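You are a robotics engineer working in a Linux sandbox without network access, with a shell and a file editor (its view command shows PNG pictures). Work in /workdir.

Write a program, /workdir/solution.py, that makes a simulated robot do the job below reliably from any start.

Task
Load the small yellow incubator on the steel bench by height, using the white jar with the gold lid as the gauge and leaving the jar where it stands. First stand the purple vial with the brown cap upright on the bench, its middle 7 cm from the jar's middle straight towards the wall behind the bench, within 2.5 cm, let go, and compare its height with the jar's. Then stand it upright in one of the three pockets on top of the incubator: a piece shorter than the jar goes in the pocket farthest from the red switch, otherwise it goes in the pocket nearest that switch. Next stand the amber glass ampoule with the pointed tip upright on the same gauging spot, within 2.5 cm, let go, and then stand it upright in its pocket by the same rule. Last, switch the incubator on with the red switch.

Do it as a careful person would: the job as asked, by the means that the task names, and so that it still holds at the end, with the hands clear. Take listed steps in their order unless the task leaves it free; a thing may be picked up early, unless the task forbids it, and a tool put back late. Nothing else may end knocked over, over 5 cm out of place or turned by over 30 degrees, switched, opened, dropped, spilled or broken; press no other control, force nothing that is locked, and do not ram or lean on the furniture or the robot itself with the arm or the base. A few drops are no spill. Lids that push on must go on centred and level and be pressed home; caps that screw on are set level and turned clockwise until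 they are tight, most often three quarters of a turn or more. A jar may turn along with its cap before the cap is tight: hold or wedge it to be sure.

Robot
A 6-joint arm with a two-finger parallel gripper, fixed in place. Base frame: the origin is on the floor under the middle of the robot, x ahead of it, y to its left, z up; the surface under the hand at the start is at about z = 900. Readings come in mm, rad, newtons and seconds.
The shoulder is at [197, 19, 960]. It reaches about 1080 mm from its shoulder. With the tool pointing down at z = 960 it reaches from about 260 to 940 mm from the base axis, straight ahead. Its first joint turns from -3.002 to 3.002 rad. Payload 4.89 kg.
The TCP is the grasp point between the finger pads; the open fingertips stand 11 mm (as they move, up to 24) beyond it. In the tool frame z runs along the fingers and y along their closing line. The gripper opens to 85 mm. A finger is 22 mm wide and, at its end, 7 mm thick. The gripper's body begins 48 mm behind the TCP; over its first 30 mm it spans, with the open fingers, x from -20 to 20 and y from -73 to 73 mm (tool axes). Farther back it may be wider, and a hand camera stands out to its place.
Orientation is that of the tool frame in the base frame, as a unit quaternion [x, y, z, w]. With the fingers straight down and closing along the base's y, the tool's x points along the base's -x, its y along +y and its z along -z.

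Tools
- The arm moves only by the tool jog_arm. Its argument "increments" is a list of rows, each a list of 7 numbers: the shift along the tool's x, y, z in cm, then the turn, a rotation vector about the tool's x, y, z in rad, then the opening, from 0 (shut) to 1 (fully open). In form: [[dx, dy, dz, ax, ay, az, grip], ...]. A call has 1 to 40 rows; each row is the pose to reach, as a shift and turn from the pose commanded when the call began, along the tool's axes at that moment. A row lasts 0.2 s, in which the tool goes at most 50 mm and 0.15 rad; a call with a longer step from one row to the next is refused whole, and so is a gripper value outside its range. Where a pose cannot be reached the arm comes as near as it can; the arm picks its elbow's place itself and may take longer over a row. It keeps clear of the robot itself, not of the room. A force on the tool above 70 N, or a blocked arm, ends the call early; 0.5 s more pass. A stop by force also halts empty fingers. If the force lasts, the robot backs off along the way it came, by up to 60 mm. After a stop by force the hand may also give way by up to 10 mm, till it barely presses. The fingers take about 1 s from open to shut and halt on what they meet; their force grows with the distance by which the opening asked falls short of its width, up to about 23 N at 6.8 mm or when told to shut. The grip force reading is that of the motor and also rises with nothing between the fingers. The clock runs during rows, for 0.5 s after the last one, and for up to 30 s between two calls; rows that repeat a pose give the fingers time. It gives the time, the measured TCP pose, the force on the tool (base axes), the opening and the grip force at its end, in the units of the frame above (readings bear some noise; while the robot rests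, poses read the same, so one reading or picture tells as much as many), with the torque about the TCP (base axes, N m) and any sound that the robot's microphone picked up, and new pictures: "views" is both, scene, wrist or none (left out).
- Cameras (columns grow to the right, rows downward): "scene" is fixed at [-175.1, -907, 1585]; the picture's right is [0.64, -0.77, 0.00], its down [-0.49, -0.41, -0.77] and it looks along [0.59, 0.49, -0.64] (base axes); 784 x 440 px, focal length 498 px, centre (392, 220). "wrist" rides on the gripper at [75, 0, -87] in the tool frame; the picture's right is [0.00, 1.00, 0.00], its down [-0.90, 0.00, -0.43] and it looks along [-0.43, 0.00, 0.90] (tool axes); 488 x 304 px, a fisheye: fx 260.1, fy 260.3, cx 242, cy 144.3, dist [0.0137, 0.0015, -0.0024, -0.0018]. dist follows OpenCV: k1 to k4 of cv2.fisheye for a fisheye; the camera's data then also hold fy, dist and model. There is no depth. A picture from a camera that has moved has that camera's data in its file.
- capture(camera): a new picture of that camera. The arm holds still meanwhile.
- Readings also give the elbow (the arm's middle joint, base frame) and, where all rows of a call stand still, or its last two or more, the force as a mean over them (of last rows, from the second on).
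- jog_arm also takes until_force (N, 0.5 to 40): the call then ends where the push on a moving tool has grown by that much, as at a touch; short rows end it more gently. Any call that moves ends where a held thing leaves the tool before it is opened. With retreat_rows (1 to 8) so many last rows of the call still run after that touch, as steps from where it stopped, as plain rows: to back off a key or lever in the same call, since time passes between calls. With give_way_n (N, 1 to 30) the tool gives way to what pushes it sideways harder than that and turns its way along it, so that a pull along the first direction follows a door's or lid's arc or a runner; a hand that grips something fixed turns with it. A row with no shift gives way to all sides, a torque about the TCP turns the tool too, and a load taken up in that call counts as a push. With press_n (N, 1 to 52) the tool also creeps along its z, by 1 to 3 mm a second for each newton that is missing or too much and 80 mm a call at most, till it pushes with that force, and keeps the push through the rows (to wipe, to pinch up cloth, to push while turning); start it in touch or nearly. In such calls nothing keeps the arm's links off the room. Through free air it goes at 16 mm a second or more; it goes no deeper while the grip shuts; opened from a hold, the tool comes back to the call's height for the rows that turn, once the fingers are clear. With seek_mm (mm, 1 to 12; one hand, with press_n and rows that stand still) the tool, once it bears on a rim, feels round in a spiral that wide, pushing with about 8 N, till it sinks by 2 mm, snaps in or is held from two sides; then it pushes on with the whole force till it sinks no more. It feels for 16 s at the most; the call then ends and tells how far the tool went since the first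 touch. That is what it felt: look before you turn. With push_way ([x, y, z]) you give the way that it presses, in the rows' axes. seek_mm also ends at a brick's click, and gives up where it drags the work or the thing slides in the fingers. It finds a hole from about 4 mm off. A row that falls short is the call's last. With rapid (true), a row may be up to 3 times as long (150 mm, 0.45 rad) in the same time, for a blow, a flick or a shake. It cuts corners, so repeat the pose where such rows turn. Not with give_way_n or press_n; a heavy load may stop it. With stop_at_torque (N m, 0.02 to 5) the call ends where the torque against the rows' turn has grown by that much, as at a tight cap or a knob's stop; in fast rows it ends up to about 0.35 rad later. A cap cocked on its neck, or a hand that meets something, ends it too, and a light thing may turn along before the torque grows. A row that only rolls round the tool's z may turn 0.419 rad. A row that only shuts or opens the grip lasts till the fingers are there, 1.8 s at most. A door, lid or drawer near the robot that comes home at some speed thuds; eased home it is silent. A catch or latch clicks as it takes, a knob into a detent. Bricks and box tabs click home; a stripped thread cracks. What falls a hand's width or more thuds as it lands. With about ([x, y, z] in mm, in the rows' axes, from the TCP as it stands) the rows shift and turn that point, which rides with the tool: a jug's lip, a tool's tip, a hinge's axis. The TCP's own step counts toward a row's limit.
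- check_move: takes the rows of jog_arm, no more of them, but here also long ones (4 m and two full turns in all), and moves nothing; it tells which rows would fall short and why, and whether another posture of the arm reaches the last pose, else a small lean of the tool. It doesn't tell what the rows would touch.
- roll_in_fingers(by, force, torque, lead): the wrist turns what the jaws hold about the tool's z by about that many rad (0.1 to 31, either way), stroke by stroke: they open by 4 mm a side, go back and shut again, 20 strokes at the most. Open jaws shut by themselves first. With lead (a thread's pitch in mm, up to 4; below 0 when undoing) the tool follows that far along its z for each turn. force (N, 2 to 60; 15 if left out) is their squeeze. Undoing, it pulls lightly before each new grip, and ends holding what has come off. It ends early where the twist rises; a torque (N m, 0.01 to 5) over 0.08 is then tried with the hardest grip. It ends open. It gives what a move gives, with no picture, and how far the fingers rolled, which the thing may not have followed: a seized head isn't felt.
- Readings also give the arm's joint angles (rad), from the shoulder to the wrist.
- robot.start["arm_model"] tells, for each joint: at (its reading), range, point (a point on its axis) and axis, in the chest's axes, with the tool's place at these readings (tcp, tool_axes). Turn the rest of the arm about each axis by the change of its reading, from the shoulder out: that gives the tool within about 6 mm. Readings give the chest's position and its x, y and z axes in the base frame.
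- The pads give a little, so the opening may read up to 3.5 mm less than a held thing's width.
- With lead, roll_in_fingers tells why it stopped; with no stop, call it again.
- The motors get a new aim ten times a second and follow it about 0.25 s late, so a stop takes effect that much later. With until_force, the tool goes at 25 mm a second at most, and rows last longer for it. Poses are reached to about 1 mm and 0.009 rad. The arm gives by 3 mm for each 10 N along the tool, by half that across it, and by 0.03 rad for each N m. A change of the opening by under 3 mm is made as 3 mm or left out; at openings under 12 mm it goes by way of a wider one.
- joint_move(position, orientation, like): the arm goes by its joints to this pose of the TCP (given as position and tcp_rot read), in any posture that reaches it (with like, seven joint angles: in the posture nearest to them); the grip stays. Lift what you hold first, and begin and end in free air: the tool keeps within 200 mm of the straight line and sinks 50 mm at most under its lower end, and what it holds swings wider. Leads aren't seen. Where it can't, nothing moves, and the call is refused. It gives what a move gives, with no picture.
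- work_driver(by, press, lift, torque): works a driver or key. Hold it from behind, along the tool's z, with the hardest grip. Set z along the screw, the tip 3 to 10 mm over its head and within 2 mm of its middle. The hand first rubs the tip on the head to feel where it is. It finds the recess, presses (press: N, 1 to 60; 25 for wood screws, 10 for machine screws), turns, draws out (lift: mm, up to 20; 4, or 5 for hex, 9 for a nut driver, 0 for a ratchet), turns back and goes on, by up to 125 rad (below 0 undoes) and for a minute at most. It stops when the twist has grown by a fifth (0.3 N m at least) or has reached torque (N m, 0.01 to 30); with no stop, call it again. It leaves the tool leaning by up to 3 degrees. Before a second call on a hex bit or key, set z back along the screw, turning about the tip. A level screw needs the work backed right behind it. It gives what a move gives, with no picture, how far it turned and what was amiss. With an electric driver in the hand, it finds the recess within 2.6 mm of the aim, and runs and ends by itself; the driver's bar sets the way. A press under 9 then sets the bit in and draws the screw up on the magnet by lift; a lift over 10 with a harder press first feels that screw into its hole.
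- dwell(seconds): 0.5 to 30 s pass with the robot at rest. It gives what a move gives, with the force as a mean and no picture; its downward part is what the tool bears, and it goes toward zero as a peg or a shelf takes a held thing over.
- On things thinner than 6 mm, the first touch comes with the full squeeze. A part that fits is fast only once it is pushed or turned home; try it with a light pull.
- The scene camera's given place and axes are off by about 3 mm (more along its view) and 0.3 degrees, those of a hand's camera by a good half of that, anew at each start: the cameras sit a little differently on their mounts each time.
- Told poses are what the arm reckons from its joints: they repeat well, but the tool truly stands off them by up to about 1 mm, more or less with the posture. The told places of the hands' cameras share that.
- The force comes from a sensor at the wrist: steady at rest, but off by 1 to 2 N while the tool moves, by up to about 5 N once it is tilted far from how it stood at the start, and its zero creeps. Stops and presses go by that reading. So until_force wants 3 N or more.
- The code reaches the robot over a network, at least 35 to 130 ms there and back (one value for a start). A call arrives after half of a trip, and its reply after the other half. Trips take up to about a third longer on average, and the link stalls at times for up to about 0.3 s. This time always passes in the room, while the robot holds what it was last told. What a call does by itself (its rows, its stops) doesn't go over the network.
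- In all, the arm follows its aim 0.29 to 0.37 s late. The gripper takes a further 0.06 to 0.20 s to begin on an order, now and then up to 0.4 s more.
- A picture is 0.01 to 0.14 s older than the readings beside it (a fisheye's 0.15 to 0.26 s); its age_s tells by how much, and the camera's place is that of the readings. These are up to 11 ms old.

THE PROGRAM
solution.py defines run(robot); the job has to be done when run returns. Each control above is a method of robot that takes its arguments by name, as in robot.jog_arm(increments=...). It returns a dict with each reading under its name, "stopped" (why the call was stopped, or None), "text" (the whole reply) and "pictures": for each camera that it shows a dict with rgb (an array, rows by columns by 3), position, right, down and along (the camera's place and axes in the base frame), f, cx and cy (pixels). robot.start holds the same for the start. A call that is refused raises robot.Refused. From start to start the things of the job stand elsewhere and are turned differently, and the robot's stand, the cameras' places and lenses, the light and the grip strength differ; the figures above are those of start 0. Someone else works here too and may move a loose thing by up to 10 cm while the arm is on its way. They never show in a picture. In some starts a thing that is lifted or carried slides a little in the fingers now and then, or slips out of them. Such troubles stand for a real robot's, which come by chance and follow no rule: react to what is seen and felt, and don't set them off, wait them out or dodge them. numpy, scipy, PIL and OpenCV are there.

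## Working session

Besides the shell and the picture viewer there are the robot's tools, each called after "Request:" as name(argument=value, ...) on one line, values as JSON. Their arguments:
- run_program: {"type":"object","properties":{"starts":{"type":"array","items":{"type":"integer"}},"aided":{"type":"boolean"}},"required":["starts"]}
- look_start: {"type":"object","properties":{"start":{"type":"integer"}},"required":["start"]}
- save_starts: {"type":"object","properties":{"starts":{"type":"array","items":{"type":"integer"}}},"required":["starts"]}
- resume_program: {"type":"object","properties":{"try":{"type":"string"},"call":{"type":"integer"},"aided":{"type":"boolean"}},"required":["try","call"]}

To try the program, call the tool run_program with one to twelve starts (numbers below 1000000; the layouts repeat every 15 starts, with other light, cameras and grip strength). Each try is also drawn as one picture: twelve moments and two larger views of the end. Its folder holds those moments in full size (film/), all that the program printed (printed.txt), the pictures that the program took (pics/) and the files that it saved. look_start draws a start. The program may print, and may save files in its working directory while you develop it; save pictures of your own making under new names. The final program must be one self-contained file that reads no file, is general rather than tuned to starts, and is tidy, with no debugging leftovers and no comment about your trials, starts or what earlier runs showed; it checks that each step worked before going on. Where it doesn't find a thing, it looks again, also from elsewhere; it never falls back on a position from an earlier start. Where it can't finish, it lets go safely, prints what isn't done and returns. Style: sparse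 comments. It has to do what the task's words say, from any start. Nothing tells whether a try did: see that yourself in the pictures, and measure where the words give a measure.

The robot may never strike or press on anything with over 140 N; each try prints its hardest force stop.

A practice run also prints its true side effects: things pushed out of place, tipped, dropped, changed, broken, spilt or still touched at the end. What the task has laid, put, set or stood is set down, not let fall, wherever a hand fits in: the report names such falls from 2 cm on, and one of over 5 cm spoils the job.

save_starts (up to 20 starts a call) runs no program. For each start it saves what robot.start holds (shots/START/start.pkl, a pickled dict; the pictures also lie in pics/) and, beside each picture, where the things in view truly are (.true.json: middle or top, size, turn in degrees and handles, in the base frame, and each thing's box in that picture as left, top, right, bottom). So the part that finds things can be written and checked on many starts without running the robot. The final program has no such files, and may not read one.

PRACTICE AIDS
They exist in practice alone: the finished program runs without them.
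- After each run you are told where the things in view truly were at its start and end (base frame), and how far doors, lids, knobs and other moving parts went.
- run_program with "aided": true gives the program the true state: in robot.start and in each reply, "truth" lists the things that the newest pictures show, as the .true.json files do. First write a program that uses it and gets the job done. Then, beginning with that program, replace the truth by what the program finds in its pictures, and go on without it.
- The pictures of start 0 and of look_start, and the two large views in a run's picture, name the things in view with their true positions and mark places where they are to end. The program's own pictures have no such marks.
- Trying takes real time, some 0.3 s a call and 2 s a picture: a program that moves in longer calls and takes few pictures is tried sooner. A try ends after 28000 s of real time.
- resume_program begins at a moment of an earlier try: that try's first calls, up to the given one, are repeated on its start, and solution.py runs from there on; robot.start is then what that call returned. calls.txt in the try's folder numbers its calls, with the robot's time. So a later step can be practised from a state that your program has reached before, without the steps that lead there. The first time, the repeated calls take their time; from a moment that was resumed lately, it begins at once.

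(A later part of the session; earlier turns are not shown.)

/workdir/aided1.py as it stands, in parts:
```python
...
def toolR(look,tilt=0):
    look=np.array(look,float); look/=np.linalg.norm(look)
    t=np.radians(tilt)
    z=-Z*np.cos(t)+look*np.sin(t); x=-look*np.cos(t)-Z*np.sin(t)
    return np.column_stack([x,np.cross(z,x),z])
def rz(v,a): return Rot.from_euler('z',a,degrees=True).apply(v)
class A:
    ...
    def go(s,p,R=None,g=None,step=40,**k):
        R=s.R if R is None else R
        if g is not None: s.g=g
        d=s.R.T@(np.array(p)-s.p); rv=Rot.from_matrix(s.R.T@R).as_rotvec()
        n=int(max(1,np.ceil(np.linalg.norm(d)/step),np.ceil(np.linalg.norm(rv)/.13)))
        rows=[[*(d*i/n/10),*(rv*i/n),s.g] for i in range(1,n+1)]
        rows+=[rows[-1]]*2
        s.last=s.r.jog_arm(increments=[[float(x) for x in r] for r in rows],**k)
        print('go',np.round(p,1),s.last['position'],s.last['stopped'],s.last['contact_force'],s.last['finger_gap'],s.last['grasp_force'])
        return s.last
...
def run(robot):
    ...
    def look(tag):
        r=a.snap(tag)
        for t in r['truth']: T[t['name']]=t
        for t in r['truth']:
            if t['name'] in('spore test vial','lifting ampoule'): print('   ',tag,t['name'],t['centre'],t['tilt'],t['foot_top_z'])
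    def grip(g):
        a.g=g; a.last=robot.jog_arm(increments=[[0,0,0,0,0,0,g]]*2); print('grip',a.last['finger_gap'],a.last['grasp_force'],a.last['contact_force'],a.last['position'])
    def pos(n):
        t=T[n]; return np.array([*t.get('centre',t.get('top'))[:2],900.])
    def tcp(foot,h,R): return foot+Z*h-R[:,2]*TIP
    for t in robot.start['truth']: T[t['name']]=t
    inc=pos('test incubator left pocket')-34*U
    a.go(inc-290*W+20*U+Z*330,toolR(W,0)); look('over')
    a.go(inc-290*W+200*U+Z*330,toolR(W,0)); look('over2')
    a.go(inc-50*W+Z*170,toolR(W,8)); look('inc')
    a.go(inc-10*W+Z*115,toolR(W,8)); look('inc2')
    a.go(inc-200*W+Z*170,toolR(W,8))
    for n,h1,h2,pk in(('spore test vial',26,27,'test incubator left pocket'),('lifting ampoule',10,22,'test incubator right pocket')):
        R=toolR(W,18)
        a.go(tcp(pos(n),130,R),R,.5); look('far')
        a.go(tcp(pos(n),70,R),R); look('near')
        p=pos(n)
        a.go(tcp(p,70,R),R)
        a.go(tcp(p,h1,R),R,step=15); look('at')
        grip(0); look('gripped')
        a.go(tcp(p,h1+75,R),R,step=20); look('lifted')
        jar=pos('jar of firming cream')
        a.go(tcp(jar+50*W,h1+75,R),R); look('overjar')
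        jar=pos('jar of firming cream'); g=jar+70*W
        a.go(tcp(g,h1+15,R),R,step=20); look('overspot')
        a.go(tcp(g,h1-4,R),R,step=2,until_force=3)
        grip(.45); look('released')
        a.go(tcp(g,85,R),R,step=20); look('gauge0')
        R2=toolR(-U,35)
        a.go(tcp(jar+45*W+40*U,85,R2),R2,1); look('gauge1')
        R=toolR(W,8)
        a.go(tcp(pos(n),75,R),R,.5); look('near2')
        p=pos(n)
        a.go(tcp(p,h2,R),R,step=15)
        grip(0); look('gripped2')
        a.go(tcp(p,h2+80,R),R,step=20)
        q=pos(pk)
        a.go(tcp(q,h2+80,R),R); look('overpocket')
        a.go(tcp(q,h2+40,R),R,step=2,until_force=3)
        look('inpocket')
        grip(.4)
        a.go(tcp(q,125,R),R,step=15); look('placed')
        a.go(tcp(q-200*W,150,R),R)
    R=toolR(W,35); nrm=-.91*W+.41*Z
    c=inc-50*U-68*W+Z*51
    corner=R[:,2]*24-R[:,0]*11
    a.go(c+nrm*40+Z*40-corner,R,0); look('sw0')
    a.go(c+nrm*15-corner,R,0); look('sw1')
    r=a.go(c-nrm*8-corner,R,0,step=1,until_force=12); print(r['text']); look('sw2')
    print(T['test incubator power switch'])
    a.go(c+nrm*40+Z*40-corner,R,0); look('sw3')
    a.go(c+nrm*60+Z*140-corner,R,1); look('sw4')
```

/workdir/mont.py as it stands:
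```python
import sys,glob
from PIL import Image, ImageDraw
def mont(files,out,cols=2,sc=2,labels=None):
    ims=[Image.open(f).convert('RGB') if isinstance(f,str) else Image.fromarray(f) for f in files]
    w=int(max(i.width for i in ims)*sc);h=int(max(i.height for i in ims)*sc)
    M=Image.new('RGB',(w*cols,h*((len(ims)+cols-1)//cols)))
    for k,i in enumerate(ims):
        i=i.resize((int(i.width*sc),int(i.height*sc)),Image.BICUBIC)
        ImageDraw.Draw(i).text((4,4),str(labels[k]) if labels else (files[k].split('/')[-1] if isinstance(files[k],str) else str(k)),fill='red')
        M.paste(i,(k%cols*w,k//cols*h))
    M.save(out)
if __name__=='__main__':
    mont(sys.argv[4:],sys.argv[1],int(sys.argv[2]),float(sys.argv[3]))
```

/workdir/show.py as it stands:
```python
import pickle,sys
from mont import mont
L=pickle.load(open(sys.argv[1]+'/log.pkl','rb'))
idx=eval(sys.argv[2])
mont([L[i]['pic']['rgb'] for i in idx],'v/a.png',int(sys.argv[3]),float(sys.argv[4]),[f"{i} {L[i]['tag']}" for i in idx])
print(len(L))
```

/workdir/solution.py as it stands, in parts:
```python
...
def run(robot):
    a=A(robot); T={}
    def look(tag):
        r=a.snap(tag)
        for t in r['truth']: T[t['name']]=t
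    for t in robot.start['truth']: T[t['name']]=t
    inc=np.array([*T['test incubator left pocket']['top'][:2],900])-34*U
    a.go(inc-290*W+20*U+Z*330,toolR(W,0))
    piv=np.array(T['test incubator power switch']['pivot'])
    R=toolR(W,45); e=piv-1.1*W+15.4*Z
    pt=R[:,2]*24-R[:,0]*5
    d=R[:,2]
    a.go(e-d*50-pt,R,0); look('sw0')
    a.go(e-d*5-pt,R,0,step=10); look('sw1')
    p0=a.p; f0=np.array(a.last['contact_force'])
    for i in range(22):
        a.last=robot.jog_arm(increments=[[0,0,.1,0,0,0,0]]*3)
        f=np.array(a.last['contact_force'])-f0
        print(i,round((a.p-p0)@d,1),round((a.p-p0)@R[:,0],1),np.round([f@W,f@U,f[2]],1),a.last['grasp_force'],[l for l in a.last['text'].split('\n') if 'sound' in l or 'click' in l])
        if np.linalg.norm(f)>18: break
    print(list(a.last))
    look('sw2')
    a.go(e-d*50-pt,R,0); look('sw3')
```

Request:
run_program(starts=[0,1,2], aided=true)

```text
start 0: the program ran to its end; ended at 33 s after 27 calls; force stops 0; side effects: none; picture: runs/004_start0/film.png
truly, at the start (base frame, mm): spore test vial middle [333.0, -428.0, 924.0], turned -89.0 degrees; sterilizing bench top top [523.0, -226.0, 900.0], turned -135.0 degrees; test incubator left pocket top [441.0, -690.0, 945.0], turned -135.0 degrees; lifting ampoule middle [513.0, -322.0, 928.0], turned -132.0 degrees; test incubator right pocket top [393.0, -738.0, 945.0], turned -135.0 degrees; test incubator power switch middle [335.0, -703.0, 942.0], turned to -7.0 degrees (shut -7.0, open 7.0); steam sterilizer dip tube middle [552.0, -495.0, 1034.0], slid to -0.0 (shut 0.0, open 110.0); steam sterilizer program dial middle [584.0, -301.0, 1050.0], turned to 0.0 degrees (shut 0.0, open 60.0); lid of the jar of firming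 cream middle [106.0, -672.0, 948.0], turned 135.0 degrees; sterilizer feed cup middle [552.0, -495.0, 945.0], turned 135.0 degrees; jar of firming cream middle [106.0, -672.0, 925.0], turned 135.0 degrees; steam sterilizer start button middle [592.0, -309.0, 960.0], slid to -0.0 (shut 0.0, open 3.0); steam sterilizer door bolt middle [652.0, -235.0, 1135.0], slid to 0.0 (shut 0.0, open 30.0); test incubator middle [401.0, -698.0, 933.0], turned -135.0 degrees
truly, at the end (base frame, mm): sterilizing bench top top [523.0, -226.0, 900.0], turned -135.0 degrees; test incubator left pocket top [441.0, -691.0, 945.0], turned -134.0 degrees; lifting ampoule middle [513.0, -322.0, 928.0], turned -132.0 degrees; test incubator right pocket top [394.0, -739.0, 945.0], turned -134.0 degrees; test incubator power switch middle [336.0, -705.0, 942.0], turned to 7.0 degrees (shut -7.0, open 7.0); test incubator middle [402.0, -699.0, 933.0], turned -134.0 degrees; lid of the jar of firming cream middle [106.0, -672.0, 948.0], turned 135.0 degrees; jar of firming cream middle [106.0, -672.0, 925.0], turned 135.0 degrees; water still middle [230.0, -951.0, 1005.0], turned -135.0 degrees; water still start button middle [133.0, -908.0, 935.0], slid to -0.0 (shut 0.0, open 3.0); test incubator cord middle [529.0, -853.0, 920.0]; steam sterilizer dip tube middle [552.0, -495.0, 1034.0], slid to -0.0 (shut 0.0, open 110.0); sterilizer feed cup middle [552.0, -495.0, 945.0], turned 135.0 degrees; water still lid middle [231.0, -956.0, 1140.0], turned to -0.0 degrees (shut 0.0, open 100.0); test incubator plug middle [606.0, -931.0, 1022.0], turned -135.0 degrees; water still cord middle [348.0, -1101.0, 927.0]
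truly, parts that move: test incubator power switch turns from -7 (shut) to 7 (open) degrees: -7 at the start, -7 to 7 on the way, 7 at the end; steam sterilizer dip tube slides from 0 (shut) to 110 (open) mm: -0 at the start, -0 to -0 on the way, -0 at the end; steam sterilizer program dial turns from 0 (shut) to 60 (open) degrees: 0 at the start, 0 to 0 on the way, 0 at the end; steam sterilizer start button slides from 0 (shut) to 3 (open) mm: -0 at the start, -0 to -0 on the way, -0 at the end; steam sterilizer door bolt slides from 0 (shut) to 30 (open) mm: 0 at the start, 0 to 0 on the way, 0 at the end; sterilizing bench fourth stack top drawer slides from 0 (shut) to 359 (open) mm: 0 at the start, 0 to 0 on the way, 0 at the end; water still start button slides from 0 (shut) to 3 (open) mm: -0 at the start, -0 to -0 on the way, -0 at the end; water still lid turns from 0 (shut) to 100 (open) degrees: -0 at the start, -0 to -0 on the way, -0 at the end
go [ 226.  -494.8 1230. ] [226.0, -495.0, 1229.5] None [0.4, 0.9, 0.6] 85.1 0.1
go [ 295.7 -663.7 1006.2] [297.3, -663.5, 1006.8] None [-0.2, 0.2, -0.1] 0.0 15.1
go [ 318.2 -686.2  974.4] [318.4, -686.6, 974.4] None [-0.9, 0.3, 1.2] 0.0 15.1
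0 0.6 0.9 [ 0.6  0.5 -0.1] 15.4 []
1 1.2 0.1 [ 0.5  0.4 -0.2] 15.6 []
2 2.5 0.0 [ 0.2  0.9 -0.6] 15.3 []
3 3.4 0.9 [-0.3  0.8 -0.7] 15.3 []
4 4.1 0.0 [ 0.2  0.8 -0.8] 15.6 []
5 5.5 0.1 [ 0.1  0.5 -0.1] 15.8 []
6 6.0 0.7 [-0.8  0.2  0.4] 13.1 []
7 6.1 0.6 [-3.   0.8  1.8] 13.6 []
8 6.4 0.2 [-4.5  1.5  4.6] 13.1 []
9 6.4 -0.2 [-6.2  1.4  5.6] 13.1 []
10 8.9 -0.6 [-1.6  1.3  3. ] 13.3 ['heard: click']
11 9.0 -0.5 [-1.8  1.2  3.9] 13.4 []
12 9.1 -0.6 [-4.9  2.   5.7] 13.2 []
13 9.2 -0.6 [-7.8  2.9  7.8] 12.7 []
14 9.2 -0.6 [-7.9  2.4  7.6] 13.1 []
15 9.6 -0.9 [-9.4  3.   9.8] 13.5 []
16 9.7 -0.9 [-11.2   3.6  11.2] 13.5 []
17 10.1 -1.4 [-11.    0.9  12.6] 13.4 []
18 10.4 -1.6 [-13.6   1.8  12.9] 13.2 []
['stopped', 'text', 'time', 'position', 'tcp_rot', 'contact_force', 'mean force', 'moment', 'finger_gap', 'grasp_force', 'joint angles', 'elbow', "joints allow a turn about the tool's z of", 'chest position', 'chest axes', 'truth', 'pictures']
go [ 295.7 -663.7 1006.2] [299.7, -667.2, 999.0] None [0.0, -0.6, -0.3] 0.0 15.5

start 1: the program ran to its end; ended at 32 s after 27 calls; force stops 0; side effects: none; picture: runs/004_start1/film.png
truly, at the start (base frame, mm): spore test vial middle [244.0, -442.0, 924.0], turned 74.0 degrees; sterilizing bench top top [488.0, -191.0, 900.0], turned -135.0 degrees; test incubator left pocket top [406.0, -655.0, 945.0], turned -135.0 degrees; lifting ampoule middle [177.0, -541.0, 928.0], turned 47.0 degrees; test incubator right pocket top [358.0, -703.0, 945.0], turned -135.0 degrees; test incubator power switch middle [300.0, -668.0, 942.0], turned to -7.0 degrees (shut -7.0, open 7.0); lid of the jar of firming cream middle [71.0, -636.0, 948.0], turned 135.0 degrees; jar of firming cream middle [71.0, -636.0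, 925.0], turned 135.0 degrees
truly, at the end (base frame, mm): spore test vial middle [244.0, -442.0, 924.0], turned 74.0 degrees; test incubator left pocket top [406.0, -655.0, 945.0], turned -134.0 degrees; lifting ampoule middle [177.0, -541.0, 928.0], turned 47.0 degrees; test incubator right pocket top [359.0, -704.0, 945.0], turned -134.0 degrees; test incubator power switch middle [301.0, -670.0, 942.0], turned to 7.0 degrees (shut -7.0, open 7.0); test incubator middle [366.0, -664.0, 933.0], turned -134.0 degrees; lid of the jar of firming cream middle [71.0, -636.0, 948.0], turned 135.0 degrees; jar of firming cream middle [71.0, -636.0, 925.0], turned 135.0 degrees; sterilizing bench fourth stack top drawer middle [196.0, -601.0, 744.0], slid to 0.0 (shut 0.0, open 359.0); water still middle [194.0, -916.0, 1005.0], turned -135.0 degrees; water still start button middle [98.0, -873.0, 935.0], slid to -0.0 (shut 0.0, open 3.0); test incubator cord middle [494.0, -817.0, 920.0]; steam sterilizer dip tube middle [516.0, -460.0, 1034.0], slid to -0.0 (shut 0.0, open 110.0); sterilizer feed cup middle [516.0, -460.0, 945.0], turned 135.0 degrees; water still lid middle [196.0, -920.0, 1140.0], turned to -0.0 degrees (shut 0.0, open 100.0); test incubator plug middle [570.0, -896.0, 1022.0], turned -135.0 degrees
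truly, parts that move: test incubator power switch turns from -7 (shut) to 7 (open) degrees: -7 at the start, -7 to 7 on the way, 7 at the end; steam sterilizer dip tube slides from 0 (shut) to 110 (open) mm: -0 at the start, -0 to -0 on the way, -0 at the end; sterilizing bench fourth stack top drawer slides from 0 (shut) to 359 (open) mm: 0 at the start, 0 to 0 on the way, 0 at the end; water still start button slides from 0 (shut) to 3 (open) mm: -0 at the start, -0 to -0 on the way, -0 at the end; water still lid turns from 0 (shut) to 100 (open) degrees: -0 at the start, -0 to -0 on the way, -0 at the end
go [ 191.  -459.8 1230. ] [191.3, -459.5, 1230.1] None [0.4, -0.4, 0.3] 85.2 0.0
go [ 260.7 -627.7 1006.2] [260.4, -627.7, 1005.9] None [1.6, 3.1, 1.1] 0.0 15.7
go [ 283.2 -650.2  974.4] [282.9, -650.0, 974.9] None [1.6, 3.2, 1.2] 0.0 15.8
0 1.6 0.0 [ 0.5 -0.9 -0.9] 16.1 []
1 2.7 -0.1 [ 1.1 -0.8 -0.9] 15.8 []
2 2.7 -0.0 [ 0.8 -0.9 -0.7] 16.6 []
3 4.5 -0.1 [ 0.4 -0.6 -0.6] 16.0 []
4 5.7 0.0 [ 0.1 -0.6 -0.6] 16.3 []
5 6.6 0.0 [ 0.1  0.1 -1.1] 15.9 []
6 6.8 0.5 [-0.4  0.1  0.7] 12.3 []
7 6.9 0.4 [-2.6 -0.2  1.4] 12.0 []
8 7.1 -0.2 [-4.2 -0.4  2.7] 11.8 []
9 7.6 -0.7 [-4.5  2.1  3.3] 12.6 []
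10 7.7 -0.7 [-6.   2.8  5. ] 11.4 []
11 10.0 -0.6 [-3.6  0.4  3.8] 12.4 ['heard: click']
12 10.0 -0.6 [-4.7 -0.9  5.3] 11.9 []
13 10.1 -0.7 [-8.8  1.6  7.5] 11.5 []
14 10.2 -0.7 [-8.6  1.8  7.6] 12.2 []
15 10.4 -1.1 [-10.9   1.7   9.7] 12.4 []
16 10.5 -1.1 [-12.2   2.3  11.5] 12.5 []
17 11.0 -1.8 [-11.6   2.5  13. ] 11.6 []
18 11.0 -1.8 [-12.4   2.5  13.1] 12.5 []
['stopped', 'text', 'time', 'position', 'tcp_rot', 'contact_force', 'mean force', 'moment', 'finger_gap', 'grasp_force', 'joint angles', 'elbow', "joints allow a turn about the tool's z of", 'chest position', 'chest axes', 'truth', 'pictures']
go [ 260.7 -627.7 1006.2] [264.3, -631.7, 999.4] None [2.1, 2.3, 0.4] 0.0 16.0

start 2: the program ran to its end; ended at 35 s after 26 calls; force stops 0; side effects: none; picture: runs/004_start2/film.png
truly, at the start (base frame, mm): spore test vial middle [387.0, -367.0, 924.0], turned 116.0 degrees; test incubator left pocket top [441.0, -690.0, 945.0], turned -135.0 degrees; lifting ampoule middle [325.0, -501.0, 928.0], turned 108.0 degrees; test incubator right pocket top [393.0, -738.0, 945.0], turned -135.0 degrees; test incubator power switch middle [335.0, -703.0, 942.0], turned to -7.0 degrees (shut -7.0, open 7.0); glass beaker middle [-127.0, -919.0, 965.0], turned 135.0 degrees; lid of the jar of firming cream middle [106.0, -672.0, 948.0], turned 135.0 degrees; jar of firming cream middle [106.0, -672.0, 925.0], turned 135.0 degrees; water still start button middle [133.0, -908.0, 935.0], slid to -0.0 (shut 0.0, open 3.0); water still lid middle [231.0, -956.0, 1140.0], turned to -0.0 degrees (shut 0.0, open 100.0); water still middle [230.0, -951.0, 1005.0], turned -135.0 degrees; sterilizing bench fifth stack top drawer middle [-119.0,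 -987.0, 744.0], slid to 0.0 (shut 0.0, open 359.0)
truly, at the end (base frame, mm): spore test vial middle [387.0, -367.0, 924.0], turned 116.0 degrees; test incubator left pocket top [441.0, -690.0, 945.0], turned -135.0 degrees; lifting ampoule middle [325.0, -501.0, 928.0], turned 108.0 degrees; test incubator right pocket top [394.0, -739.0, 945.0], turned -135.0 degrees; test incubator power switch middle [336.0, -704.0, 942.0], turned to 7.0 degrees (shut -7.0, open 7.0); test incubator middle [401.0, -699.0, 933.0], turned -135.0 degrees; lid of the jar of firming cream middle [106.0, -672.0, 948.0], turned 135.0 degrees; jar of firming cream middle [106.0, -672.0, 925.0], turned 135.0 degrees; water still middle [230.0, -951.0, 1005.0], turned -135.0 degrees; water still start button middle [133.0, -908.0, 935.0], slid to -0.0 (shut 0.0, open 3.0); test incubator cord middle [529.0, -853.0, 920.0]; steam sterilizer dip tube middle [552.0, -495.0, 1034.0], slid to -0.0 (shut 0.0, open 110.0); sterilizer feed cup middle [552.0, -495.0, 945.0], turned 135.0 degrees; water still lid middle [231.0, -956.0, 1140.0], turned to -0.0 degrees (shut 0.0, open 100.0); water still cord middle [348.0, -1101.0, 927.0]
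truly, parts that move: test incubator power switch turns from -7 (shut) to 7 (open) degrees: -7 at the start, -7 to 7 on the way, 7 at the end; water still start button slides from 0 (shut) to 3 (open) mm: -0 at the start, -0 to -0 on the way, -0 at the end; water still lid turns from 0 (shut) to 100 (open) degrees: -0 at the start, -0 to -0 on the way, -0 at the end; sterilizing bench fifth stack top drawer slides from 0 (shut) to 359 (open) mm: 0 at the start, 0 to 0 on the way, 0 at the end; steam sterilizer dip tube slides from 0 (shut) to 110 (open) mm: -0 at the start, -0 to -0 on the way, -0 at the end; steam sterilizer program dial turns from 0 (shut) to 60 (open) degrees: 0 at the start, 0 to 0 on the way, 0 at the end; sterilizing bench fourth stack top drawer slides from 0 (shut) to 359 (open) mm: 0 at the start, 0 to 0 on the way, 0 at the end
go [ 226.  -494.8 1230. ] [225.1, -494.2, 1229.9] None [-0.5, -0.2, 0.1] 85.3 0.0
go [ 295.7 -663.7 1006.2] [295.5, -664.6, 1006.4] None [0.7, -1.2, 0.2] 0.0 17.4
go [ 318.2 -686.2  974.4] [318.5, -686.2, 974.7] None [1.0, -1.3, 0.4] 0.0 17.7
0 0.5 0.3 [-0.  -0.1  0. ] 18.1 []
1 1.1 0.0 [-0.3 -0.1 -0.1] 17.7 []
2 2.5 -0.1 [-0.6 -0.1  0. ] 17.4 []
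3 3.6 0.6 [-0.7 -0.4  0.4] 18.1 []
4 5.2 0.4 [-0.6 -0.8 -0.3] 17.9 []
5 5.6 -0.4 [-0.3 -0.1 -0.4] 17.9 []
6 6.5 0.5 [-0.2 -0.2 -0.4] 11.6 []
7 6.6 0.0 [-2.6 -1.8  1.8] 11.8 []
8 6.6 0.0 [-3.4 -1.1  3.4] 11.7 []
9 6.9 -0.3 [-5.8 -0.7  3.5] 12.2 []
10 9.2 -0.2 [-2.2 -0.5  3. ] 12.1 ['heard: click']
11 9.2 -0.2 [-3.3  0.4  4.1] 11.6 []
12 9.3 -0.3 [-6.7 -0.4  5.9] 12.3 []
13 9.5 -0.8 [-8.2  1.1  6.1] 12.3 []
14 10.0 -1.2 [-8.8  1.4  7.7] 11.8 []
15 10.0 -1.2 [-9.9  1.7  9.3] 12.1 []
16 10.2 -1.3 [-12.4   2.7  10.9] 11.9 []
17 10.2 -1.3 [-12.9   2.8  12.7] 11.9 []
['stopped', 'text', 'time', 'position', 'tcp_rot', 'contact_force', 'mean force', 'moment', 'finger_gap', 'grasp_force', 'joint angles', 'elbow', "joints allow a turn about the tool's z of", 'chest position', 'chest axes', 'truth', 'pictures']
go [ 295.7 -663.7 1006.2] [299.1, -667.3, 999.7] None [1.6, -1.8, 0.4] 0.0 18.0
```

```bash
cd /workdir; python3 - <<'E'
s=open('aided1.py').read()
i=s.index("    R=toolR(W,35); nrm")
s=s[:i]+'''    piv=np.array(T['test incubator power switch']['pivot'])
    R=toolR(W,45); e=piv-1.1*W+15.4*Z
    pt=R[:,2]*24-R[:,0]*5
    d=R[:,2]
    a.go(e-d*50-pt,R,0); look('sw0')
    a.go(e-d*5-pt,R,0,step=10)
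    r=a.go(e+d*12-pt,R,0,step=1,until_force=13); print('click' in r['text'])
    a.go(e-d*55-pt,R,0); look('sw3')
'''
s=s.replace("R=toolR(W,18)","R=toolR(W,15)").replace("'lifting ampoule',10,22","'lifting ampoule',15,22")
s=s.replace("a.go(tcp(jar+50*W,h1+75,R),R); look('overjar')","R=toolR(rz(W,-25),15); a.go(tcp(jar+40*W,h1+75,R),R); look('overjar')")
s=s.replace("a.go(tcp(g,h1+15,R),R,step=20); look('overspot')","a.go(tcp(g,h1+75,R),R); a.go(tcp(g,h1+15,R),R,step=20); look('overspot')")
s=s.replace("        R=toolR(W,8)\n","        R=toolR(rz(W,-25),8)\n").replace("        q=pos(pk)\n","        look('lifted2'); q=pos(pk); R=toolR(W,8)\n")
s=s.replace("; look('gripped')","").replace("; look('gripped2')","").replace("; look('released')","").replace("grip(.45)","grip(.38)")
s=s.replace("print('go',np.round(p,1),s.last['position'],s.last['stopped'],s.last['contact_force'],s.last['finger_gap'],s.last['grasp_force'])","print('go',s.last['time'],np.round(p,1),s.last['position'],(s.last['stopped'] or '')[:110],s.last['contact_force'],s.last['finger_gap'],s.last['grasp_force'],[l for l in s.last['text'].split('\\n') if 'heard' in l])")
s+="    print('\\n'*1500)\n"
open('solution.py','w').write(s); open('aided2.py','w').write(s)
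E
python3 show.py runs/004_start0 "[0,1,2,3]" 2 1.5
```

```text
4
```

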